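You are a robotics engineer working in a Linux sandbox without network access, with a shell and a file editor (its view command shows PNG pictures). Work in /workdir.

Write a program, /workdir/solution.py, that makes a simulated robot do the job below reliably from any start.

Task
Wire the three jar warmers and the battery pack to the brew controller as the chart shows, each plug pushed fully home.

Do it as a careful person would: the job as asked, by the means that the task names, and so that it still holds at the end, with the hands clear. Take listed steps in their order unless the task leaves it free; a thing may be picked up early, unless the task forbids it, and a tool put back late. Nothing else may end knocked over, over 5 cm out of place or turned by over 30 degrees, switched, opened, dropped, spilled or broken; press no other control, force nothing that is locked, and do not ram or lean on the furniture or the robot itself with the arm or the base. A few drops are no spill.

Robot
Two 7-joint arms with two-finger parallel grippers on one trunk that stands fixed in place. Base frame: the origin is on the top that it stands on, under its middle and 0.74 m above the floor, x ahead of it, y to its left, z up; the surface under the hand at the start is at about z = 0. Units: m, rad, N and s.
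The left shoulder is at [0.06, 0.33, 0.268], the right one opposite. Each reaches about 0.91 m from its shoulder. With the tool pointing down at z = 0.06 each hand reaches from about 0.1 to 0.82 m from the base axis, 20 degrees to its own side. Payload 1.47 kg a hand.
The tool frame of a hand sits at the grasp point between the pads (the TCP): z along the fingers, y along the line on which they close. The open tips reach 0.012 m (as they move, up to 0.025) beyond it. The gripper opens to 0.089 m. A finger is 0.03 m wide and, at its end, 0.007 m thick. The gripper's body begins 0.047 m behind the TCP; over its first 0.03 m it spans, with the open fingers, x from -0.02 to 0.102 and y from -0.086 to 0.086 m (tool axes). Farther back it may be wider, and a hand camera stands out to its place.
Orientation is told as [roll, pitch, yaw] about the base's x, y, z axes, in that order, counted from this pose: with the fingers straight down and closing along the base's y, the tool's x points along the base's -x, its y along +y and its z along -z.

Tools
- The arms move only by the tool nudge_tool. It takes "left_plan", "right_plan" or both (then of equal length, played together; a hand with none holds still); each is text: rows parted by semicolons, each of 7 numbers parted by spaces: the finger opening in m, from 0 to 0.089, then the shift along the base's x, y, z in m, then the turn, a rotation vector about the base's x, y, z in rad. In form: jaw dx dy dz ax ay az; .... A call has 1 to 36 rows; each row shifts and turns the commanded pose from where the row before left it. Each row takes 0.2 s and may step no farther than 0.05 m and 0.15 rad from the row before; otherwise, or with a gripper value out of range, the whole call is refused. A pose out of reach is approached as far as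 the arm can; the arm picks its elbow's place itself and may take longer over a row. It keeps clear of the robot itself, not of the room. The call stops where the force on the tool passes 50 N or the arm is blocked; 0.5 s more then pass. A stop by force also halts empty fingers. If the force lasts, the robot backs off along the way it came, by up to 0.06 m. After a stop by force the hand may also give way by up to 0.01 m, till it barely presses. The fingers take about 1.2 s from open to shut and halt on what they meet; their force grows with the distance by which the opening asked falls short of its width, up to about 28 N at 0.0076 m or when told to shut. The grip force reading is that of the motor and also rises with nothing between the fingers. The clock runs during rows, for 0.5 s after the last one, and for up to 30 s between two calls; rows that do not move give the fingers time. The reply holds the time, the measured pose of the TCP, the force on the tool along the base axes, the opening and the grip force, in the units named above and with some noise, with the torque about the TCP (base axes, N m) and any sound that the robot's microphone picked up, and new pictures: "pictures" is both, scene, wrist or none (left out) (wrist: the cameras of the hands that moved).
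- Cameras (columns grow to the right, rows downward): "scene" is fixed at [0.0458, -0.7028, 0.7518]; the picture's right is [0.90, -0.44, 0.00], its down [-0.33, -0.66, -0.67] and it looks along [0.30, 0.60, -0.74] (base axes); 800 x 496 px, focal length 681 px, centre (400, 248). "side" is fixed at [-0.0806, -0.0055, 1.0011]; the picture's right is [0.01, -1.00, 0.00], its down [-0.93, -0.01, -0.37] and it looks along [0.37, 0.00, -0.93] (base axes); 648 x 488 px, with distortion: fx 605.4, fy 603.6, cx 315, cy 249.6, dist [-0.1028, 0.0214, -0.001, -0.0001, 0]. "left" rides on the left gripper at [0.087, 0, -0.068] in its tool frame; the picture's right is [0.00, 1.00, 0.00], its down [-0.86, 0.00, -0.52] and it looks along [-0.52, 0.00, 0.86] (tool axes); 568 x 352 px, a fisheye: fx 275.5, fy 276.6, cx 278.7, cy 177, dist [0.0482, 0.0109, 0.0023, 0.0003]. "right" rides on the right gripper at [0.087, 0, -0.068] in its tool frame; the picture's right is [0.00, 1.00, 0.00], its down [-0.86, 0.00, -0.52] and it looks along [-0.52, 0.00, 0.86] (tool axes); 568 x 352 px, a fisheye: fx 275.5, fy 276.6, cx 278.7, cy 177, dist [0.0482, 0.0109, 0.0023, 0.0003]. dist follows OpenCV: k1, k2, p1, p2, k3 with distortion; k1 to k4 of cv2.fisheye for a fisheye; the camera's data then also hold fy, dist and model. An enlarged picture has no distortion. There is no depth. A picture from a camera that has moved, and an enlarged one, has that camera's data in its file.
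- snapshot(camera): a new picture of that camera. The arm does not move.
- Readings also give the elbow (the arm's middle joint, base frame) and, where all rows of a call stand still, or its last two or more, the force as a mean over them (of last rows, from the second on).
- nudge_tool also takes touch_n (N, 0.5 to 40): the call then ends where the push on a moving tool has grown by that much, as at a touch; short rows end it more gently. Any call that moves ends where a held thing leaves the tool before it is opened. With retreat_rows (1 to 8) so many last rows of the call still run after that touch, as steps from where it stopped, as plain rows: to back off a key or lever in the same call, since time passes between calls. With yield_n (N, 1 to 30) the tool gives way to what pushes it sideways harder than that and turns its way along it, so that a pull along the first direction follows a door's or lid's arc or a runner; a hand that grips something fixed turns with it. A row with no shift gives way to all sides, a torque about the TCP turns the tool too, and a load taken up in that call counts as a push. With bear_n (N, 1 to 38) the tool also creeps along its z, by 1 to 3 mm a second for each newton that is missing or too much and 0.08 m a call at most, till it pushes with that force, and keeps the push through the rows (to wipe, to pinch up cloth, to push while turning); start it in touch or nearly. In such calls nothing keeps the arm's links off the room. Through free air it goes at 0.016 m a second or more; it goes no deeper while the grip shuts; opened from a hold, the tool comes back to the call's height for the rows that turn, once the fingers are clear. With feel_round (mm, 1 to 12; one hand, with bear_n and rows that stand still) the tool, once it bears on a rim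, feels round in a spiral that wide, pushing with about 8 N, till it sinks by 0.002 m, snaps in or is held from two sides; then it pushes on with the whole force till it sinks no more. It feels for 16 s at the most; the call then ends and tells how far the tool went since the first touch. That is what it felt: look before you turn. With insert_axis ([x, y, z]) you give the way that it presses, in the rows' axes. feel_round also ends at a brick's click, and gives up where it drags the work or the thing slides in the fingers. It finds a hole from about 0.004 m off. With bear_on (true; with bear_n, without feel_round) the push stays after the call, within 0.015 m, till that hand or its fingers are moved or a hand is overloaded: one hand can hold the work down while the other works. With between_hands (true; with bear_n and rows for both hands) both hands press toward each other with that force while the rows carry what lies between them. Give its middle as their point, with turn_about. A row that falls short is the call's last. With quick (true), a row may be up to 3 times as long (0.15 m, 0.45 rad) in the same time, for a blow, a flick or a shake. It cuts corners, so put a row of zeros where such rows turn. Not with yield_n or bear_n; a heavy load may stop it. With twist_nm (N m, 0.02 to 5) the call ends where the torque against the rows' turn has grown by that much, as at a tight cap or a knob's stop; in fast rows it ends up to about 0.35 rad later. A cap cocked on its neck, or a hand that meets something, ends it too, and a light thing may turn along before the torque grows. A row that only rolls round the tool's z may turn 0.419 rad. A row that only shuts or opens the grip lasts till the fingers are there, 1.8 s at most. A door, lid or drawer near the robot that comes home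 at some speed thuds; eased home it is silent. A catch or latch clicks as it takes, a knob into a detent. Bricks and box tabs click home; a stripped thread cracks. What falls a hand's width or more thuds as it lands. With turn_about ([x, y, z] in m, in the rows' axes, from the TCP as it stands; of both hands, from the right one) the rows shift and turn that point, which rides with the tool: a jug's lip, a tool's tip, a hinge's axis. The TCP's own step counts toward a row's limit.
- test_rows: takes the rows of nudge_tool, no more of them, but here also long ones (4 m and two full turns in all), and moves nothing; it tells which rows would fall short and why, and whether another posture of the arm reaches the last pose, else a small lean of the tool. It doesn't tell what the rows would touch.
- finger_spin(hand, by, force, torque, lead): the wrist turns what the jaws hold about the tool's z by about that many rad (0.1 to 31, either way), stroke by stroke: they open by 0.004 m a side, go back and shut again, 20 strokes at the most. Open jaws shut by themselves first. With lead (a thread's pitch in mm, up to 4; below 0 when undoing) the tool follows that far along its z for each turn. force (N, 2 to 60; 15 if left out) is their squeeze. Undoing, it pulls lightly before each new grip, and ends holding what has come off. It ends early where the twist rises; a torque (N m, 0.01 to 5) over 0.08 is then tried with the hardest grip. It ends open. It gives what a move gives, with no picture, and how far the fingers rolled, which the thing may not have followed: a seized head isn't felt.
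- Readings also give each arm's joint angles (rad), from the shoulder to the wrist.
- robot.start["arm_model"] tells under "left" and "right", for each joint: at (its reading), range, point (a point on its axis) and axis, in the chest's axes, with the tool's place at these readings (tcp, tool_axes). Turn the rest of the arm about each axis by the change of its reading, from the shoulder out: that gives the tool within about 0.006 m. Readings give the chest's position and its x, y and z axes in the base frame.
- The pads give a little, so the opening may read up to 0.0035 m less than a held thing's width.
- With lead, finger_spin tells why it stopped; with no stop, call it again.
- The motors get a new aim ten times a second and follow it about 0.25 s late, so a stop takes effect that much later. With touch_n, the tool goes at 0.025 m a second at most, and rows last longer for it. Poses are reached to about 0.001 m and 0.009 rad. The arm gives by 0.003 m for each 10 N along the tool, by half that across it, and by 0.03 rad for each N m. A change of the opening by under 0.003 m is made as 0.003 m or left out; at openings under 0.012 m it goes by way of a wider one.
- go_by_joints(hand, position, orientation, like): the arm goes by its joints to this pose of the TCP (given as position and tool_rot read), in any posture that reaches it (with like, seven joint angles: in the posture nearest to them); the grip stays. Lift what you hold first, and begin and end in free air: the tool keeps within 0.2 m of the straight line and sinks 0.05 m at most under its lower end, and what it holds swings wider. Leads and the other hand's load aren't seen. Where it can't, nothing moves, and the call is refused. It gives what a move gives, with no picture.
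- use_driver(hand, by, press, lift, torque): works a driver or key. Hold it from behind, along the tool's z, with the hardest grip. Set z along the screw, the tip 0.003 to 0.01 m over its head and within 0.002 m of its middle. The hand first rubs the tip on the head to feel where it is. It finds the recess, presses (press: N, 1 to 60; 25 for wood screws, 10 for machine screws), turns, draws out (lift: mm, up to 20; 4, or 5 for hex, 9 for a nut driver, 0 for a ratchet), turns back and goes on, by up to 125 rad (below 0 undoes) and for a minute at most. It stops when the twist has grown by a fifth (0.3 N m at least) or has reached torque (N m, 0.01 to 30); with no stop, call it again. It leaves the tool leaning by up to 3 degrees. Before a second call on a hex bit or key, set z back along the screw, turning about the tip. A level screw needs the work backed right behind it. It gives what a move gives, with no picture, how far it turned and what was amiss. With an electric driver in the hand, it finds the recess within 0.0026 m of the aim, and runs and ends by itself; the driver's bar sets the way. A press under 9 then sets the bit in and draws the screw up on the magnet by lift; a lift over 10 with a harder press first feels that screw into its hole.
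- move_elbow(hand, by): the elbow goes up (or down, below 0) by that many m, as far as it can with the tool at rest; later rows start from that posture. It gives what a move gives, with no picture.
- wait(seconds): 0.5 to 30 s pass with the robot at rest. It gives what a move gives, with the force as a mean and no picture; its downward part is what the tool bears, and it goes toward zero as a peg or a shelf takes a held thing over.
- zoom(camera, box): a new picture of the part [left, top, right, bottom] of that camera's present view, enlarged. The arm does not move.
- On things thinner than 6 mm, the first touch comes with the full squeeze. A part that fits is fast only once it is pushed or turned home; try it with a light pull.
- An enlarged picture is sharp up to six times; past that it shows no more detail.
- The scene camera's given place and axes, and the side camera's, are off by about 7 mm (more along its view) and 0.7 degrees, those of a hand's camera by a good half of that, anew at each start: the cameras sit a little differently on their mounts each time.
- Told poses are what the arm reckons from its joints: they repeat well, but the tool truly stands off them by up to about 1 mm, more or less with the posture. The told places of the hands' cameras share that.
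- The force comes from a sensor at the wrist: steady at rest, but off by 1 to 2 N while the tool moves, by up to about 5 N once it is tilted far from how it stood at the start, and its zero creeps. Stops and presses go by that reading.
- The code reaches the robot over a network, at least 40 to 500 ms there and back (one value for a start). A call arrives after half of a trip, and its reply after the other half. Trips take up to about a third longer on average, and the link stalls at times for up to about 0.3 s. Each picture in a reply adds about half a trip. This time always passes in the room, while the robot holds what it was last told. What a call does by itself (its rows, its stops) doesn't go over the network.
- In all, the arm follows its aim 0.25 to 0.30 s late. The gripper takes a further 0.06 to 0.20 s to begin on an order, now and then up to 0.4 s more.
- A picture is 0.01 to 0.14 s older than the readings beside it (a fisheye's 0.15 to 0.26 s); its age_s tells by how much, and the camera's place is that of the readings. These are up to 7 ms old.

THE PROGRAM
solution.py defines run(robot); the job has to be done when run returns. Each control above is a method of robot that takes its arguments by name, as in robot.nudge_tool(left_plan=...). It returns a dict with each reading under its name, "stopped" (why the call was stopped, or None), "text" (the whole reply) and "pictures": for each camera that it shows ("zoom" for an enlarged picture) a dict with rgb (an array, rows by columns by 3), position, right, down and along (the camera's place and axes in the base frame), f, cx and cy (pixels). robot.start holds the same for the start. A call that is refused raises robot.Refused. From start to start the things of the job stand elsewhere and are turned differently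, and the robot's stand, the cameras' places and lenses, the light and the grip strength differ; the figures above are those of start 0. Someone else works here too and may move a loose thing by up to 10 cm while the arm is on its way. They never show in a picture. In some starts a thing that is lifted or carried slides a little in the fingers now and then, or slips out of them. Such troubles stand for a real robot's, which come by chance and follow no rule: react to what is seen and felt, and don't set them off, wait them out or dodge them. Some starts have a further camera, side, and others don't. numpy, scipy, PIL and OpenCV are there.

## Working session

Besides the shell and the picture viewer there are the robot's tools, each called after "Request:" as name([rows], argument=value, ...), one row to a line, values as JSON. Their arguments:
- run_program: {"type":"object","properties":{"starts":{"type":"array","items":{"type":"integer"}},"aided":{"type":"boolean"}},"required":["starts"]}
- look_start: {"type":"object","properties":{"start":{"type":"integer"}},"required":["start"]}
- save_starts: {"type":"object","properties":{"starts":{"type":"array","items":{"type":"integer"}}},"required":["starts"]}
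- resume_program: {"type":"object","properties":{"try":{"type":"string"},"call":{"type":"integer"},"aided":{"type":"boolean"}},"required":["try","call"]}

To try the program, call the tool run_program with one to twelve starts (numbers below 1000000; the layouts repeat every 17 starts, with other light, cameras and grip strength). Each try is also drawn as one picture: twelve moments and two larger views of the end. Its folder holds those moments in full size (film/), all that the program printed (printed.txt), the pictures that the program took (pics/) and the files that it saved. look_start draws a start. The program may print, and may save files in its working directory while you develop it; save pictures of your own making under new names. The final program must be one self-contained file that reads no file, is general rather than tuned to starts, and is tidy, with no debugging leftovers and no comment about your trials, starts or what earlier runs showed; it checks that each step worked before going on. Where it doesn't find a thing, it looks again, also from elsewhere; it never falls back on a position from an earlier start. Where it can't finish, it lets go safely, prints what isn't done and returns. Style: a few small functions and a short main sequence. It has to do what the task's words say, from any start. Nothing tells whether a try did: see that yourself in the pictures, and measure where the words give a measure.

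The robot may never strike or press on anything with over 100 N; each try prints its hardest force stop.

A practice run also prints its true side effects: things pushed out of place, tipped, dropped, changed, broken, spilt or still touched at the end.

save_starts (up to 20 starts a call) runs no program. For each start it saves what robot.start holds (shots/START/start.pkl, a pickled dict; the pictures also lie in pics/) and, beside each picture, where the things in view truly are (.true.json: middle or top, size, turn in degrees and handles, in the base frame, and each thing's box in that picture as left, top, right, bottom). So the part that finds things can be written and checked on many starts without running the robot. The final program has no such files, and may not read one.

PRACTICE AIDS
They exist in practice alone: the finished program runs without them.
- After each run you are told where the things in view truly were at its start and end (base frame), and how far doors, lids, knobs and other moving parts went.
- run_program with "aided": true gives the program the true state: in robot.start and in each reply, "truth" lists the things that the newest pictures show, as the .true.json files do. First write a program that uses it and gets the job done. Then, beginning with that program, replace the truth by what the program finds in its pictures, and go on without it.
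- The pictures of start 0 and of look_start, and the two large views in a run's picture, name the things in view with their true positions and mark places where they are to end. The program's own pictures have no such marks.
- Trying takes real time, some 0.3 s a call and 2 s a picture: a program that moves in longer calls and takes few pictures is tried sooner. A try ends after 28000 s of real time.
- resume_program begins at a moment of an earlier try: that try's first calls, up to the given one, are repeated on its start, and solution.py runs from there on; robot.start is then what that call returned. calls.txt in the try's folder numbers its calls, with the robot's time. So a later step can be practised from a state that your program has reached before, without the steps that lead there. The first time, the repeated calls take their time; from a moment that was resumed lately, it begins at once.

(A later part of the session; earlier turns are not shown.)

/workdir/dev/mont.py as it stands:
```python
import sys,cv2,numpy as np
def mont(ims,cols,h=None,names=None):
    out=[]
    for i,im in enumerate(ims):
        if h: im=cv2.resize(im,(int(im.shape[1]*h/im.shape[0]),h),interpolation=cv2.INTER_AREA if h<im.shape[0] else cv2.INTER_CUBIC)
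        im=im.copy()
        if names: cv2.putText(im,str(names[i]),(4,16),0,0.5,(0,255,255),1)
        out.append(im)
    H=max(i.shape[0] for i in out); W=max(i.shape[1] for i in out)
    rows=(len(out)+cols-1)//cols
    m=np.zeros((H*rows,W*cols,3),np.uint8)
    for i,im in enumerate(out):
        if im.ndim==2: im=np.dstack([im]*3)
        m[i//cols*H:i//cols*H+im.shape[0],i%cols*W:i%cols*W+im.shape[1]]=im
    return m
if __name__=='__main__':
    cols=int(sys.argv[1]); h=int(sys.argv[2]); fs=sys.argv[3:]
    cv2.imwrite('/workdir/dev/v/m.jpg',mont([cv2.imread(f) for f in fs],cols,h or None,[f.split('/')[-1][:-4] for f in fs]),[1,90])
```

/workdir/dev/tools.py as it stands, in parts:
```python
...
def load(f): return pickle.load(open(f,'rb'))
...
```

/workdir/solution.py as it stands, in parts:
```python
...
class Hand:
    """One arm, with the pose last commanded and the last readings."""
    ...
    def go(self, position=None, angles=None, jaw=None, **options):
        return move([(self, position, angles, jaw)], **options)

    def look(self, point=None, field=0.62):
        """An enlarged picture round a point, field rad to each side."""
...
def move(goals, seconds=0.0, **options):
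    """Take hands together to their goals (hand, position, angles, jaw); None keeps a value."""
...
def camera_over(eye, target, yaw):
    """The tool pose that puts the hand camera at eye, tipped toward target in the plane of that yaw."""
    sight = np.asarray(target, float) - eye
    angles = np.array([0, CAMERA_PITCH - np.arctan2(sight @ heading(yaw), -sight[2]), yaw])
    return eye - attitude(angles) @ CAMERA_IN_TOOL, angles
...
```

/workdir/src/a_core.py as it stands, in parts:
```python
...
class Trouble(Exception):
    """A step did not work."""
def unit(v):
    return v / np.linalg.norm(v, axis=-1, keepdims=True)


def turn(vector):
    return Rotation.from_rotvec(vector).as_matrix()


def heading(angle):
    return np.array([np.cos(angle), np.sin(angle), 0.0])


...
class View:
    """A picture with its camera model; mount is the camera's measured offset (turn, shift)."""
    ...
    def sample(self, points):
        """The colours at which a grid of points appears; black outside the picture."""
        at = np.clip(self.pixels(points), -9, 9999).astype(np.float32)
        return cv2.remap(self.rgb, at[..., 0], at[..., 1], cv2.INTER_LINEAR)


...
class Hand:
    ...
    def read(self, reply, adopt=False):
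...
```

View /workdir/dev/v/m.jpg

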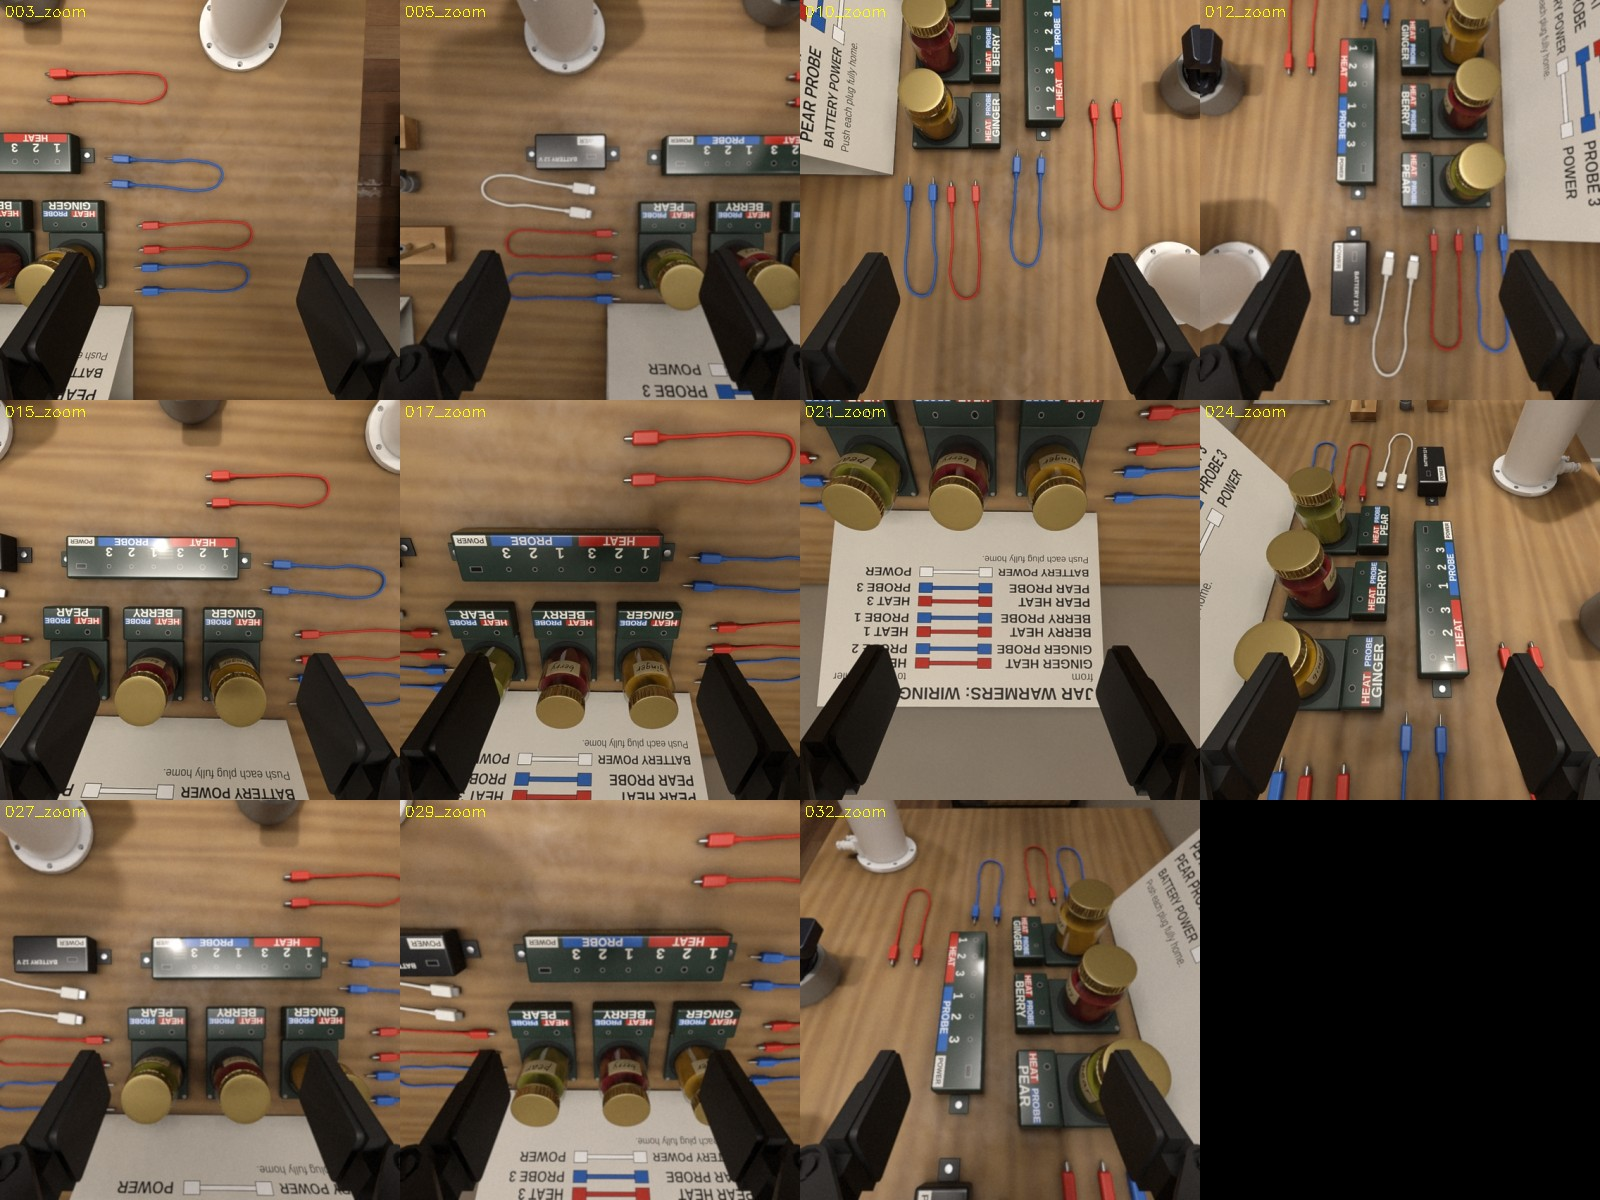

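```bash
cd /workdir; cat > src/b_calib.py <<'EOF'


# ---------------------------------------------------------------- maps and calibration

class Patch:
    """A level rectangle of the room as a picture: up is the direction `facing`, as a reader sees it."""

    def __init__(self, middle, facing, depth, width, step):
        self.step, self.shape = step, (int(depth / step), int(width / step))
        self.right, self.down = heading(facing - np.pi / 2) * step, -heading(facing) * step
        self.corner = middle - (self.right * (self.shape[1] - 1) + self.down * (self.shape[0] - 1)) / 2
        self.points = self.place(np.dstack(np.meshgrid(np.arange(self.shape[1]), np.arange(self.shape[0]))))

    def place(self, pixels):
        pixels = np.asarray(pixels, float)
        return self.corner + pixels[..., :1] * self.right + pixels[..., 1:] * self.down


def unhidden(view, points):
    """Which points are inside the picture and clear of the open fingers."""
    at = view.pixels(points)
    inside = ((at > 2) & (at < np.array(view.rgb.shape[1::-1]) - 3)).all(-1)
    across, down = np.moveaxis((at - view.centre) / view.focal, -1, 0)
    return inside & ((down < 0.15) | (np.abs(across) < 0.3))


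def grey(rgb):
    return rgb.astype(np.float32).mean(-1)


def blur(image, sigma):
    return cv2.GaussianBlur(image.astype(np.float32), (0, 0), sigma)


def meet(origins, rays, weights=None):
    """The point nearest to rays (..., view, 3) and each ray's miss, as an angle."""
    across = np.eye(3) - rays[..., :, None] * rays[..., None, :]
    if weights is not None:
        across = across * weights[..., None, None]
    point = np.linalg.solve(across.sum(-3) + 1e-9 * np.eye(3), (across @ origins[..., None]).sum(-3))[..., 0]
    return point, (across @ unit(point[..., None, :] - origins)[..., None])[..., 0]


def track_corners(views):
    """Pixels (corner, view, 2) of corners followed through the views, NaN where not found."""
    patch = Patch(np.array([0.3, -0.04, 0.02]), 0, 0.42, 0.8, 0.001)
    maps, masks = [], []
    for view in views:
        light = np.log(grey(view.sample(patch.points)) + 25)
        maps.append(np.clip(128 + 120 * (blur(light, 0.8) - blur(light, 6)), 0, 255).astype(np.uint8))
        masks.append(cv2.erode(unhidden(view, patch.points).astype(np.uint8), np.ones((25, 25))))
    tracks = []
    for source, mask in zip(maps, masks):
        corners = cv2.goodFeaturesToTrack(source, 80, 0.05, 10, mask=mask, blockSize=9)
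        found = np.full((len(corners), len(views), 2), np.nan)
        for k, view in enumerate(views):
            flow = dict(winSize=(15, 15), maxLevel=2)
            there, ok, change = cv2.calcOpticalFlowPyrLK(source, maps[k], corners, None, **flow)
            back = cv2.calcOpticalFlowPyrLK(maps[k], source, there, None, **flow)[0]
            points = patch.place(there[:, 0])
            ok = ((ok[:, 0] > 0) & (change[:, 0] < 14) & (np.linalg.norm(back - corners, axis=2)[:, 0] < 0.3)
                  & unhidden(view, points))
            found[ok, k] = view.pixels(points[ok])
        tracks.extend(found[np.isfinite(found[..., 0]).sum(1) >= 3])
    return np.array(tracks)


def fit_mounts(views, owners):
    """How each hand's camera sits off its told place, from things seen in many views."""
    tracks = track_corners(views)
    seen = np.isfinite(tracks[..., 0]).astype(float)
    local = np.stack([view.rays(np.nan_to_num(tracks[:, k])) @ view.axes for k, view in enumerate(views)], 1)
    axes, origins = np.array([view.axes for view in views]), np.array([view.origin for view in views])

    def misses(mounts):
        each = mounts.reshape(-1, 6)[owners]
        rays = np.einsum("vij,nvj->nvi", axes @ turn(each[:, :3]), local)
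        return meet(origins + np.einsum("vij,vj->vi", axes, each[:, 3:]), rays, seen)[1]

    mounts = np.zeros(12)
    for tolerance in (0.006, 0.003, 0.002):
        mounts = least_squares(lambda m: np.append(misses(m)[seen > 0], m * 0.05), mounts,
                               loss="cauchy", f_scale=tolerance / 3, x_scale=0.005).x
        for _ in range(3):
            miss = np.linalg.norm(misses(mounts), axis=2)
            seen[(miss > tolerance) & (miss == miss.max(1, keepdims=True))] = 0
        seen[seen.sum(1) < 3] = 0
    if seen.sum(0).min() < 10:
        raise Trouble("too few marks were seen to calibrate the hand cameras")
    return mounts.reshape(-1, 6)
EOF
cat > dev/off.py <<'EOF'
import sys,glob,json,os,time,pickle
sys.path.insert(0,'/workdir/dev')
from mont import mont
for f in sorted(glob.glob('/workdir/src/*.py')): exec(compile(open(f).read(),f,'exec'))
np.set_printoptions(precision=4,suppress=True,linewidth=200)
def pic(f):
    f=f.replace('.png','').replace('.json','')
    d=json.load(open(f+'.json')); d={k:(np.array(v) if isinstance(v,list) else v) for k,v in d.items()}
    d['rgb']=cv2.imread(f+'.png')[:,:,::-1].copy(); return d
def zooms(run): return [pic(f) for f in sorted(glob.glob(f'/workdir/runs/{run}*/pics/*_zoom.png'))]
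def show(ims,cols,h=None,names=None,rgb=True):
    ims=[(np.clip(i,0,255).astype(np.uint8) if i.dtype!=bool else i.astype(np.uint8)*255) for i in ims]
    ims=[(np.dstack([i]*3) if i.ndim==2 else i[:,:,::-1]).copy() for i in ims]
    cv2.imwrite('/workdir/dev/v/m.jpg',mont(ims,cols,h,names),[1,90])
EOF
cat > dev/t1.py <<'EOF'
from off import *
Z=zooms('006'); own=np.array([0,1,0,1,0,0,0,0,1,1,1])
V=[View(p) for p in Z]
for idx in [list(range(11)),[0,1,2,3,4,5,7,8,9,10],[2,3,4,5,7,8,9,10],[0,1,2,3,5,7,9,10],[0,1,2,3,4,5,8,9]]:
    t=time.time(); m=fit_mounts([V[i] for i in idx],own[idx]); print(m.ravel()*1000,time.time()-t)
m=fit_mounts(V,own)
tr=track_corners(V); print(tr.shape,np.isfinite(tr[...,0]).sum(0))
W=[View(p,m[o]) for p,o in zip(Z,own)]
seen=np.isfinite(tr[...,0])*1.
P,miss=meet(np.array([w.origin for w in W]),np.stack([w.rays(np.nan_to_num(tr[:,k])) for k,w in enumerate(W)],1),seen)
e=np.linalg.norm(miss,axis=2); print(np.percentile(e[seen>0],[50,75,90])*1000)
ok=e.max(1)<0.003
print(np.histogram(P[ok,2],np.arange(-0.002,0.042,0.001))[0])
ims=[]
for z,mid,dep,wid in [(0.032,[0.255,-0.045],0.08,0.3),(0.028,[0.35,-0.05],0.08,0.35),(0.036,[0.25,-0.29],0.08,0.16)]:
    pa=Patch(np.array(mid+[z]),0,dep,wid,0.00025)
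    ims.append(W[5 if mid[1]>-0.2 else 8].sample(pa.points)); ims.append(np.mean([W[i].sample(pa.points) for i in ([4,5,7,8,9,10] if mid[1]>-0.2 else [1,3,8])],0))
show(ims,1)
EOF
cd dev; python3 t1.py
```

```text
Traceback (most recent call last):
  File "/workdir/dev/t1.py", line 5, in <module>
    t=time.time(); m=fit_mounts([V[i] for i in idx],own[idx]); print(m.ravel()*1000,time.time()-t)
                     ~~~~~~~~~~^^^^^^^^^^^^^^^^^^^^^^^^^^^^^^
  File "/workdir/src/b_calib.py", line 89, in fit_mounts
    raise Trouble("too few marks were seen to calibrate the hand cameras")
off.Trouble: too few marks were seen to calibrate the hand cameras
```

View /workdir/dev/v/m.jpg

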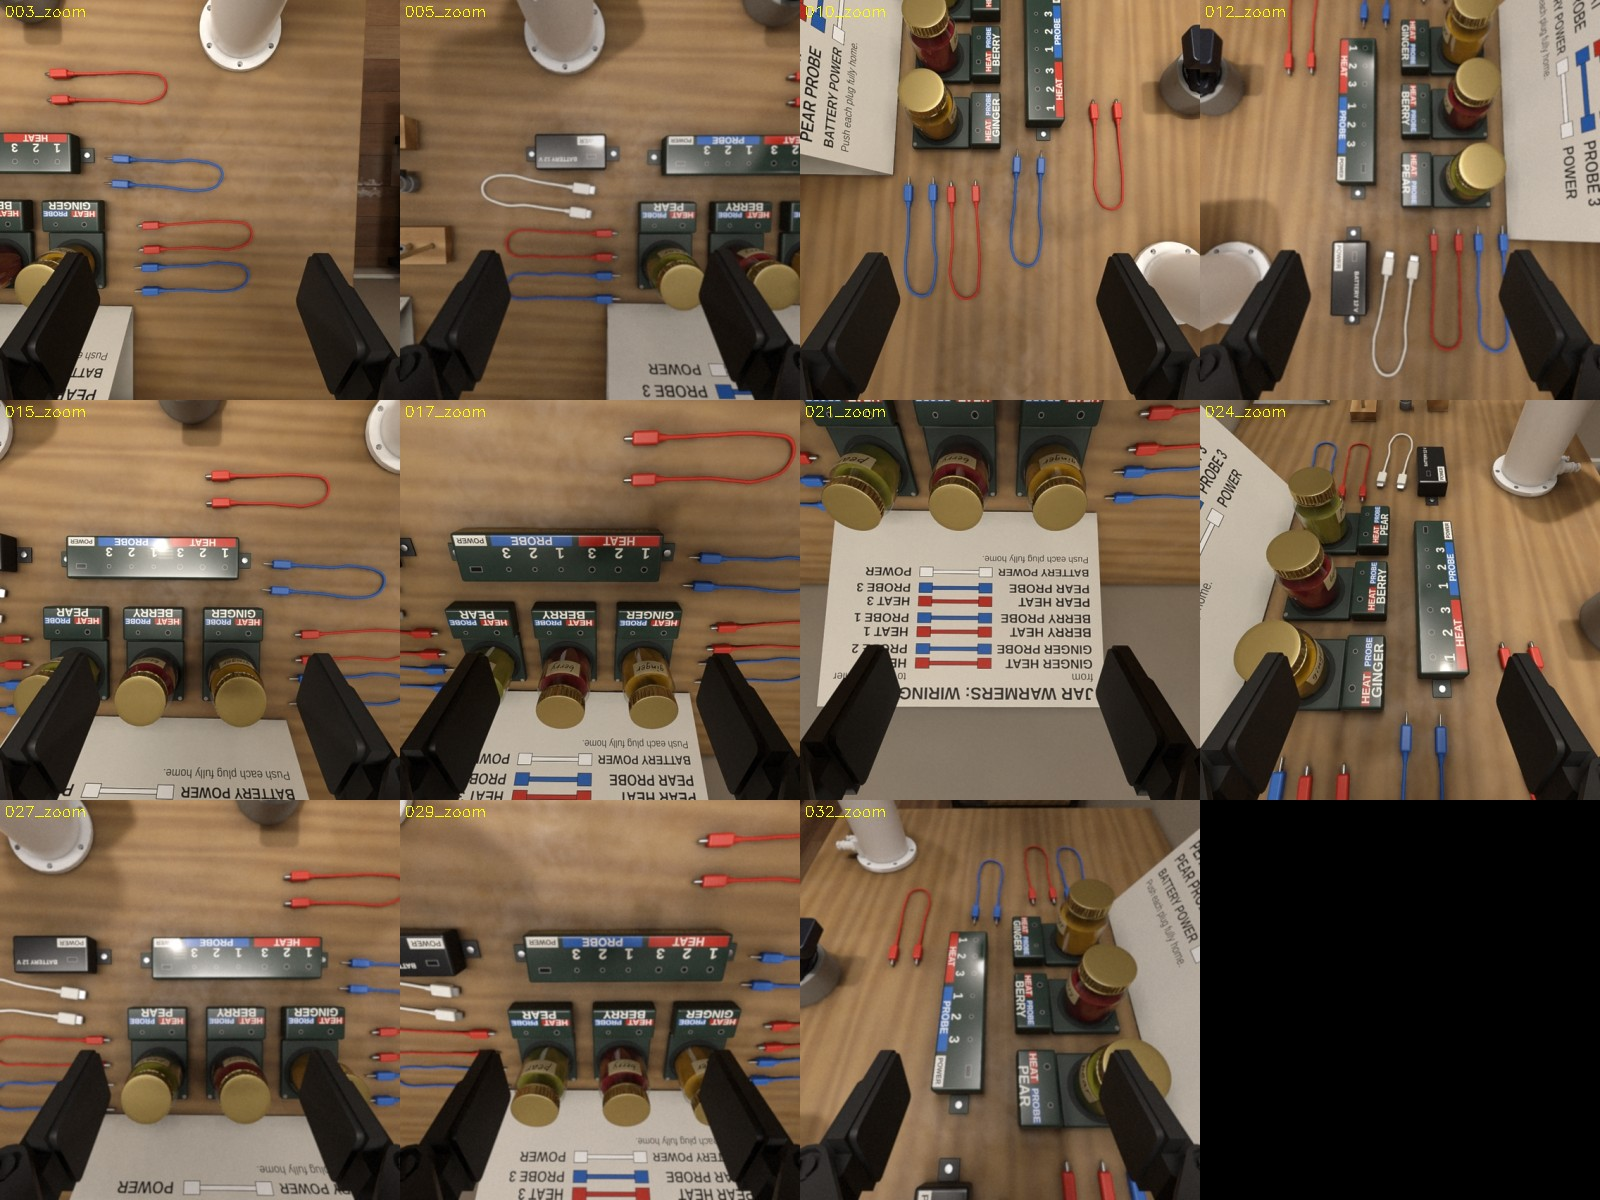

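```bash
cd /workdir; python3 - <<'EOF'
s=open('src/b_calib.py').read()
a=s.index('def track_corners'); b=s.index('def fit_mounts')
s=s[:a]+'''def peak(scores):
    """The highest score and its place (column, row), to a fraction of a pixel."""
    row, column = np.array(np.unravel_index(scores[1:-1, 1:-1].argmax(), np.array(scores.shape) - 2)) + 1
    lines = scores[row, column - 1:column + 2], scores[row - 1:row + 2, column]
    shift = [np.clip((a - c) / min(2 * (a - 2 * b + c), -1e-9), -0.5, 0.5) for a, b, c in lines]
    return scores[row, column], np.array([column, row]) + shift


def track_corners(views, half=9, reach=18):
    """Pixels (corner, view, 2) of corners followed through the views, NaN where not found."""
    patch = Patch(np.array([0.29, -0.04, 0.025]), 0, 0.42, 0.8, 0.0008)
    maps = [blur(np.sqrt(grey(view.sample(patch.points))), 0.8) for view in views]
    tracks, wide = [], half + reach
    for source, origin in zip(maps, views):
        mask = cv2.erode(unhidden(origin, patch.points).astype(np.uint8), np.ones((2 * wide + 1,) * 2), borderValue=0)
        for x, y in cv2.goodFeaturesToTrack(source, 70, 0.03, 12, mask=mask, blockSize=9)[:, 0].astype(int):
            mark = source[y - half:y + half + 1, x - half:x + half + 1]
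            found = np.full((len(views), 2), np.nan)
            for k, view in enumerate(views):
                area = maps[k][y - wide:y + wide + 1, x - wide:x + wide + 1]
                score, at = peak(cv2.matchTemplate(area, mark, cv2.TM_CCOEFF_NORMED))
                point = patch.place(at + [x - reach, y - reach])
                if score > 0.88 and unhidden(view, point):
                    found[k] = view.pixels(point)
            if np.isfinite(found[:, 0]).sum() >= 3:
                tracks.append(found)
    return np.array(tracks)


'''+s[b:]
s=s.replace("    if seen.sum(0).min() < 10:","    if min(seen[:, owners == k].sum() for k in (0, 1)) < 100:")
open('src/b_calib.py','w').write(s)
EOF
cd dev; python3 t1.py
```

```text
[-0.2533 -3.3613 -1.6819  2.8326  0.119   4.2428 10.2445  2.836   5.1183 -4.2045  3.2711  0.201 ] 3.5706536769866943
[-0.0779 -3.8321 -1.4654  3.0164  0.1762  4.4121 10.1572  2.5901  5.0191 -4.0826  3.2259  0.1849] 3.029399871826172
[ 1.4231 -2.4545 -2.6258  2.2449  0.734   4.6623 10.2815  4.654   7.8152 -5.2954  3.5864  0.5056] 1.7143259048461914
[-0.1913 -4.1451 -1.3091  3.215   0.1946  4.0485 10.0874  0.4051  3.3272 -2.9639  3.2261  0.0644] 1.6290278434753418
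[-7.7535 -6.2237 -3.0377  4.2968 -3.6921  7.6554  5.3674 -0.3118  4.6797 -2.788   1.2767  1.2329] 1.402233600616455
(621, 11, 2) [239 382 383 507 457 447  26 485 518 489 479]
[1.1831 2.2568 3.44  ]
[  1   0   2   0   2   0   4   7   3   6   3   7   2   3   8   1   3   0   1   0   0   0   1   0   1   4   5   3   3  13  56  11   2   8 138  15   2   0   0   0   0   0   0]
```

View /workdir/dev/v/m.jpg

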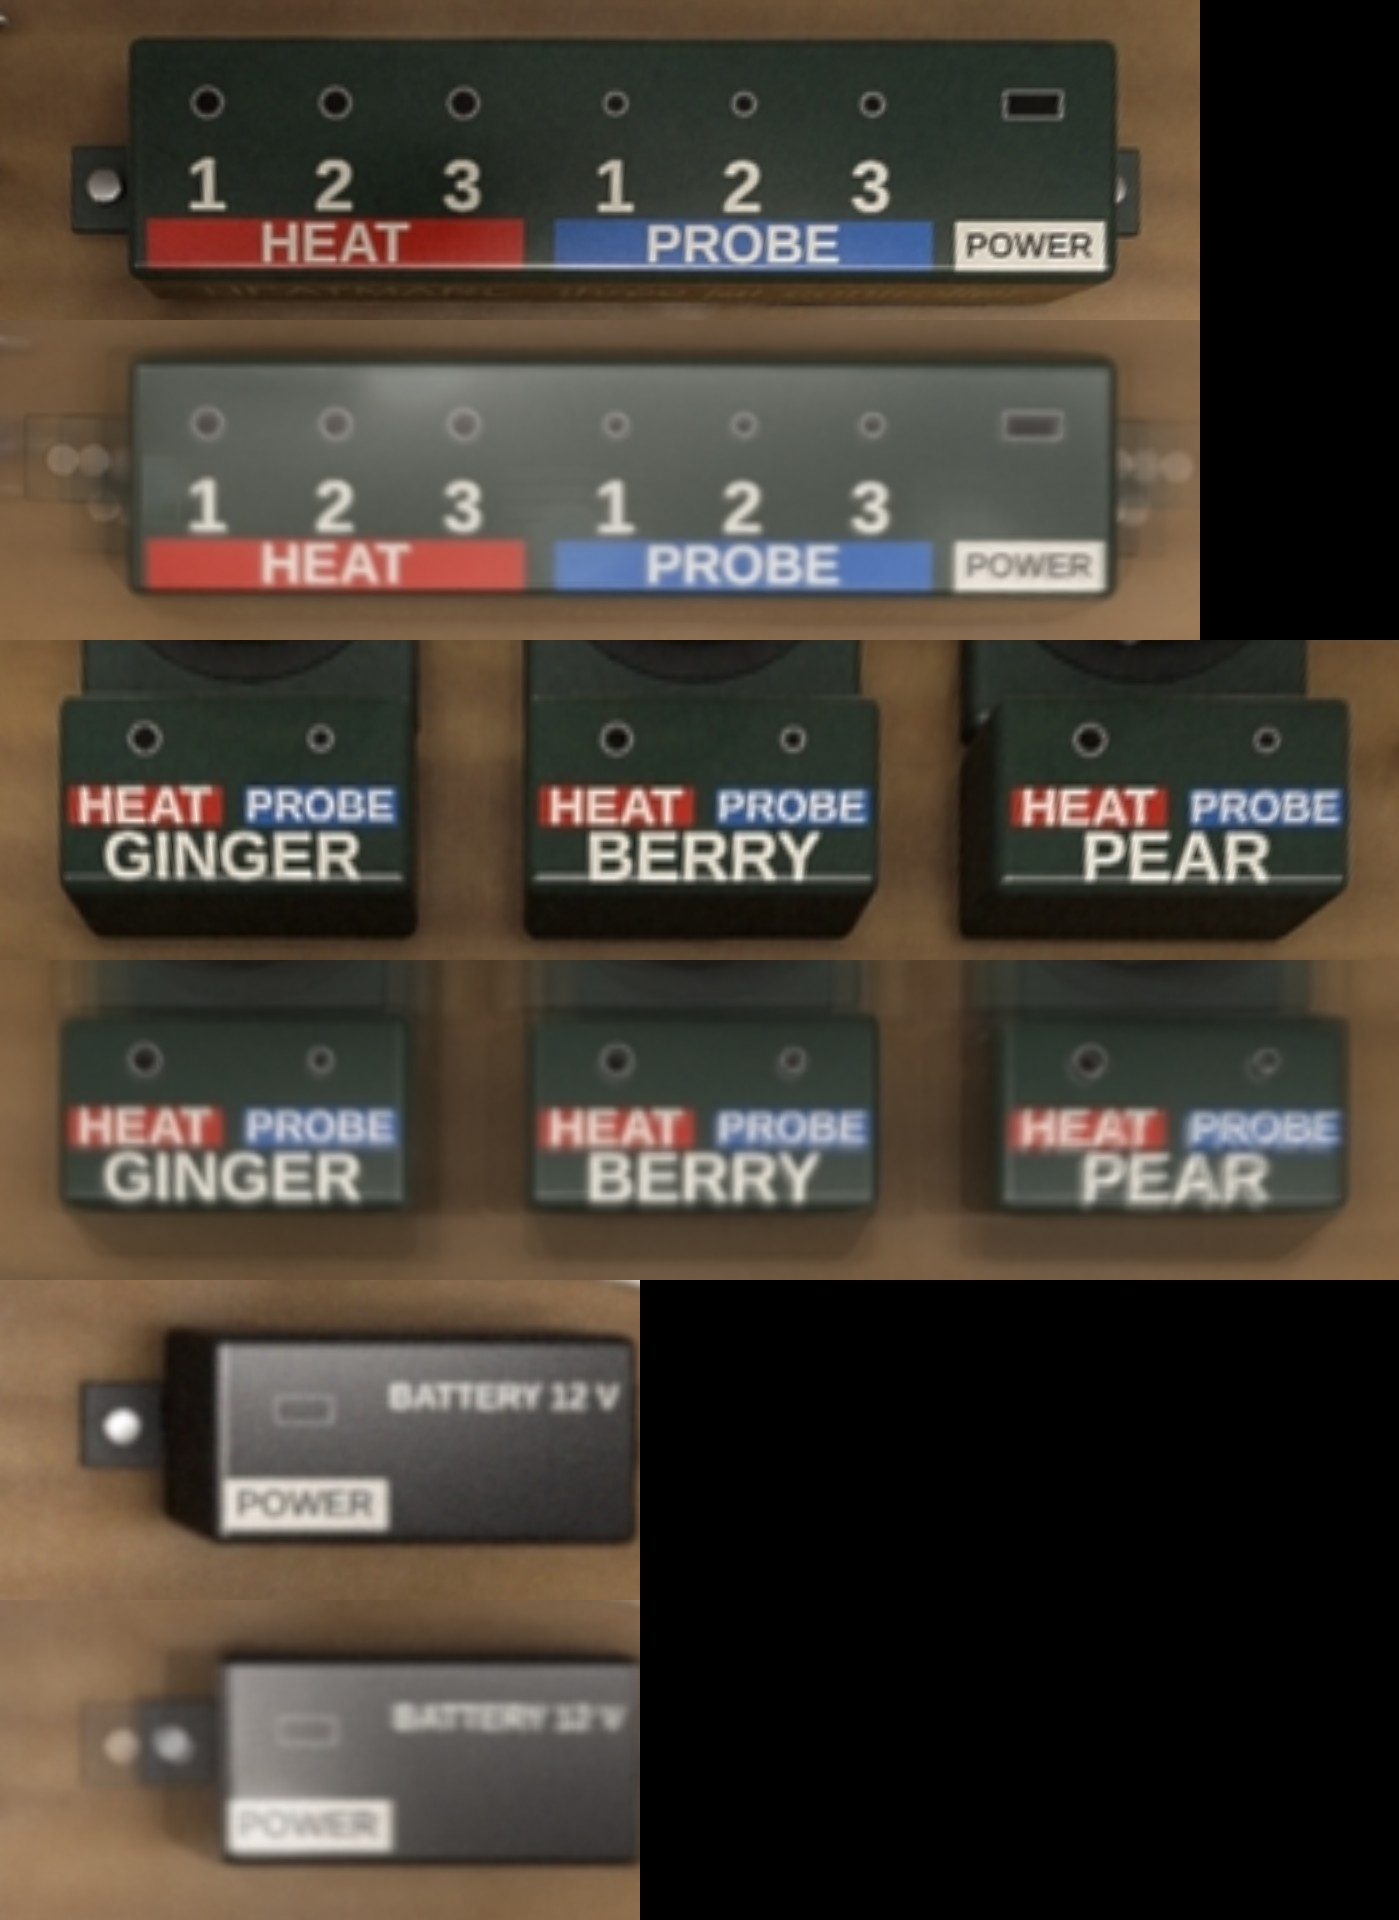

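```bash
cd /workdir
cat > dev/e4.py <<'EOF'
def run(robot):
    L,R=Hand(robot,'left'),Hand(robot,'right')
    def both(eye,target,yaw):
        move([(h,*camera_over(np.array(eye)*[1,h.side,1],np.array(target)*[1,h.side,1],yaw*h.side),None) for h in (L,R)])
    both([0.26,0.27,0.42],[0.35,0.27,0],0)
    for h in (L,R): h.look()
    for h,o in ((L,R),(R,L)):
        s=h.side
        move([(o,[0.35,-0.3*s,0.32],[0,0,0],None),(h,*camera_over(np.array([0.30,-0.04+0.06*s,0.40]),[0.32,-0.04,0],0),None)])
        h.look()
        h.go(*camera_over(np.array([0.16,-0.04+0.05*s,0.33]),[0.33,-0.04,0],0.0)); h.look()
        if s==1:
            h.go(*camera_over(np.array([0.28,-0.03,0.34]),[0.6,-0.03,0.22],0.0)); h.look(); h.look([0.57,-0.03,0.14],0.4)
    both([0.33,0.22,0.42],[0.33,0.17,0],np.pi/2)
    for h in (L,R): h.look()
    for h,o in ((L,R),(R,L)):
        s=h.side
        move([(o,[0.33,-0.33*s,0.32],None,None),(h,*camera_over(np.array([0.31,-0.04+0.16*s,0.34]),[0.32,-0.04,0],s*np.pi/2),None)]); h.look()
EOF
cat src/*.py dev/e4.py > solution.py
```

```text
(no output)
```

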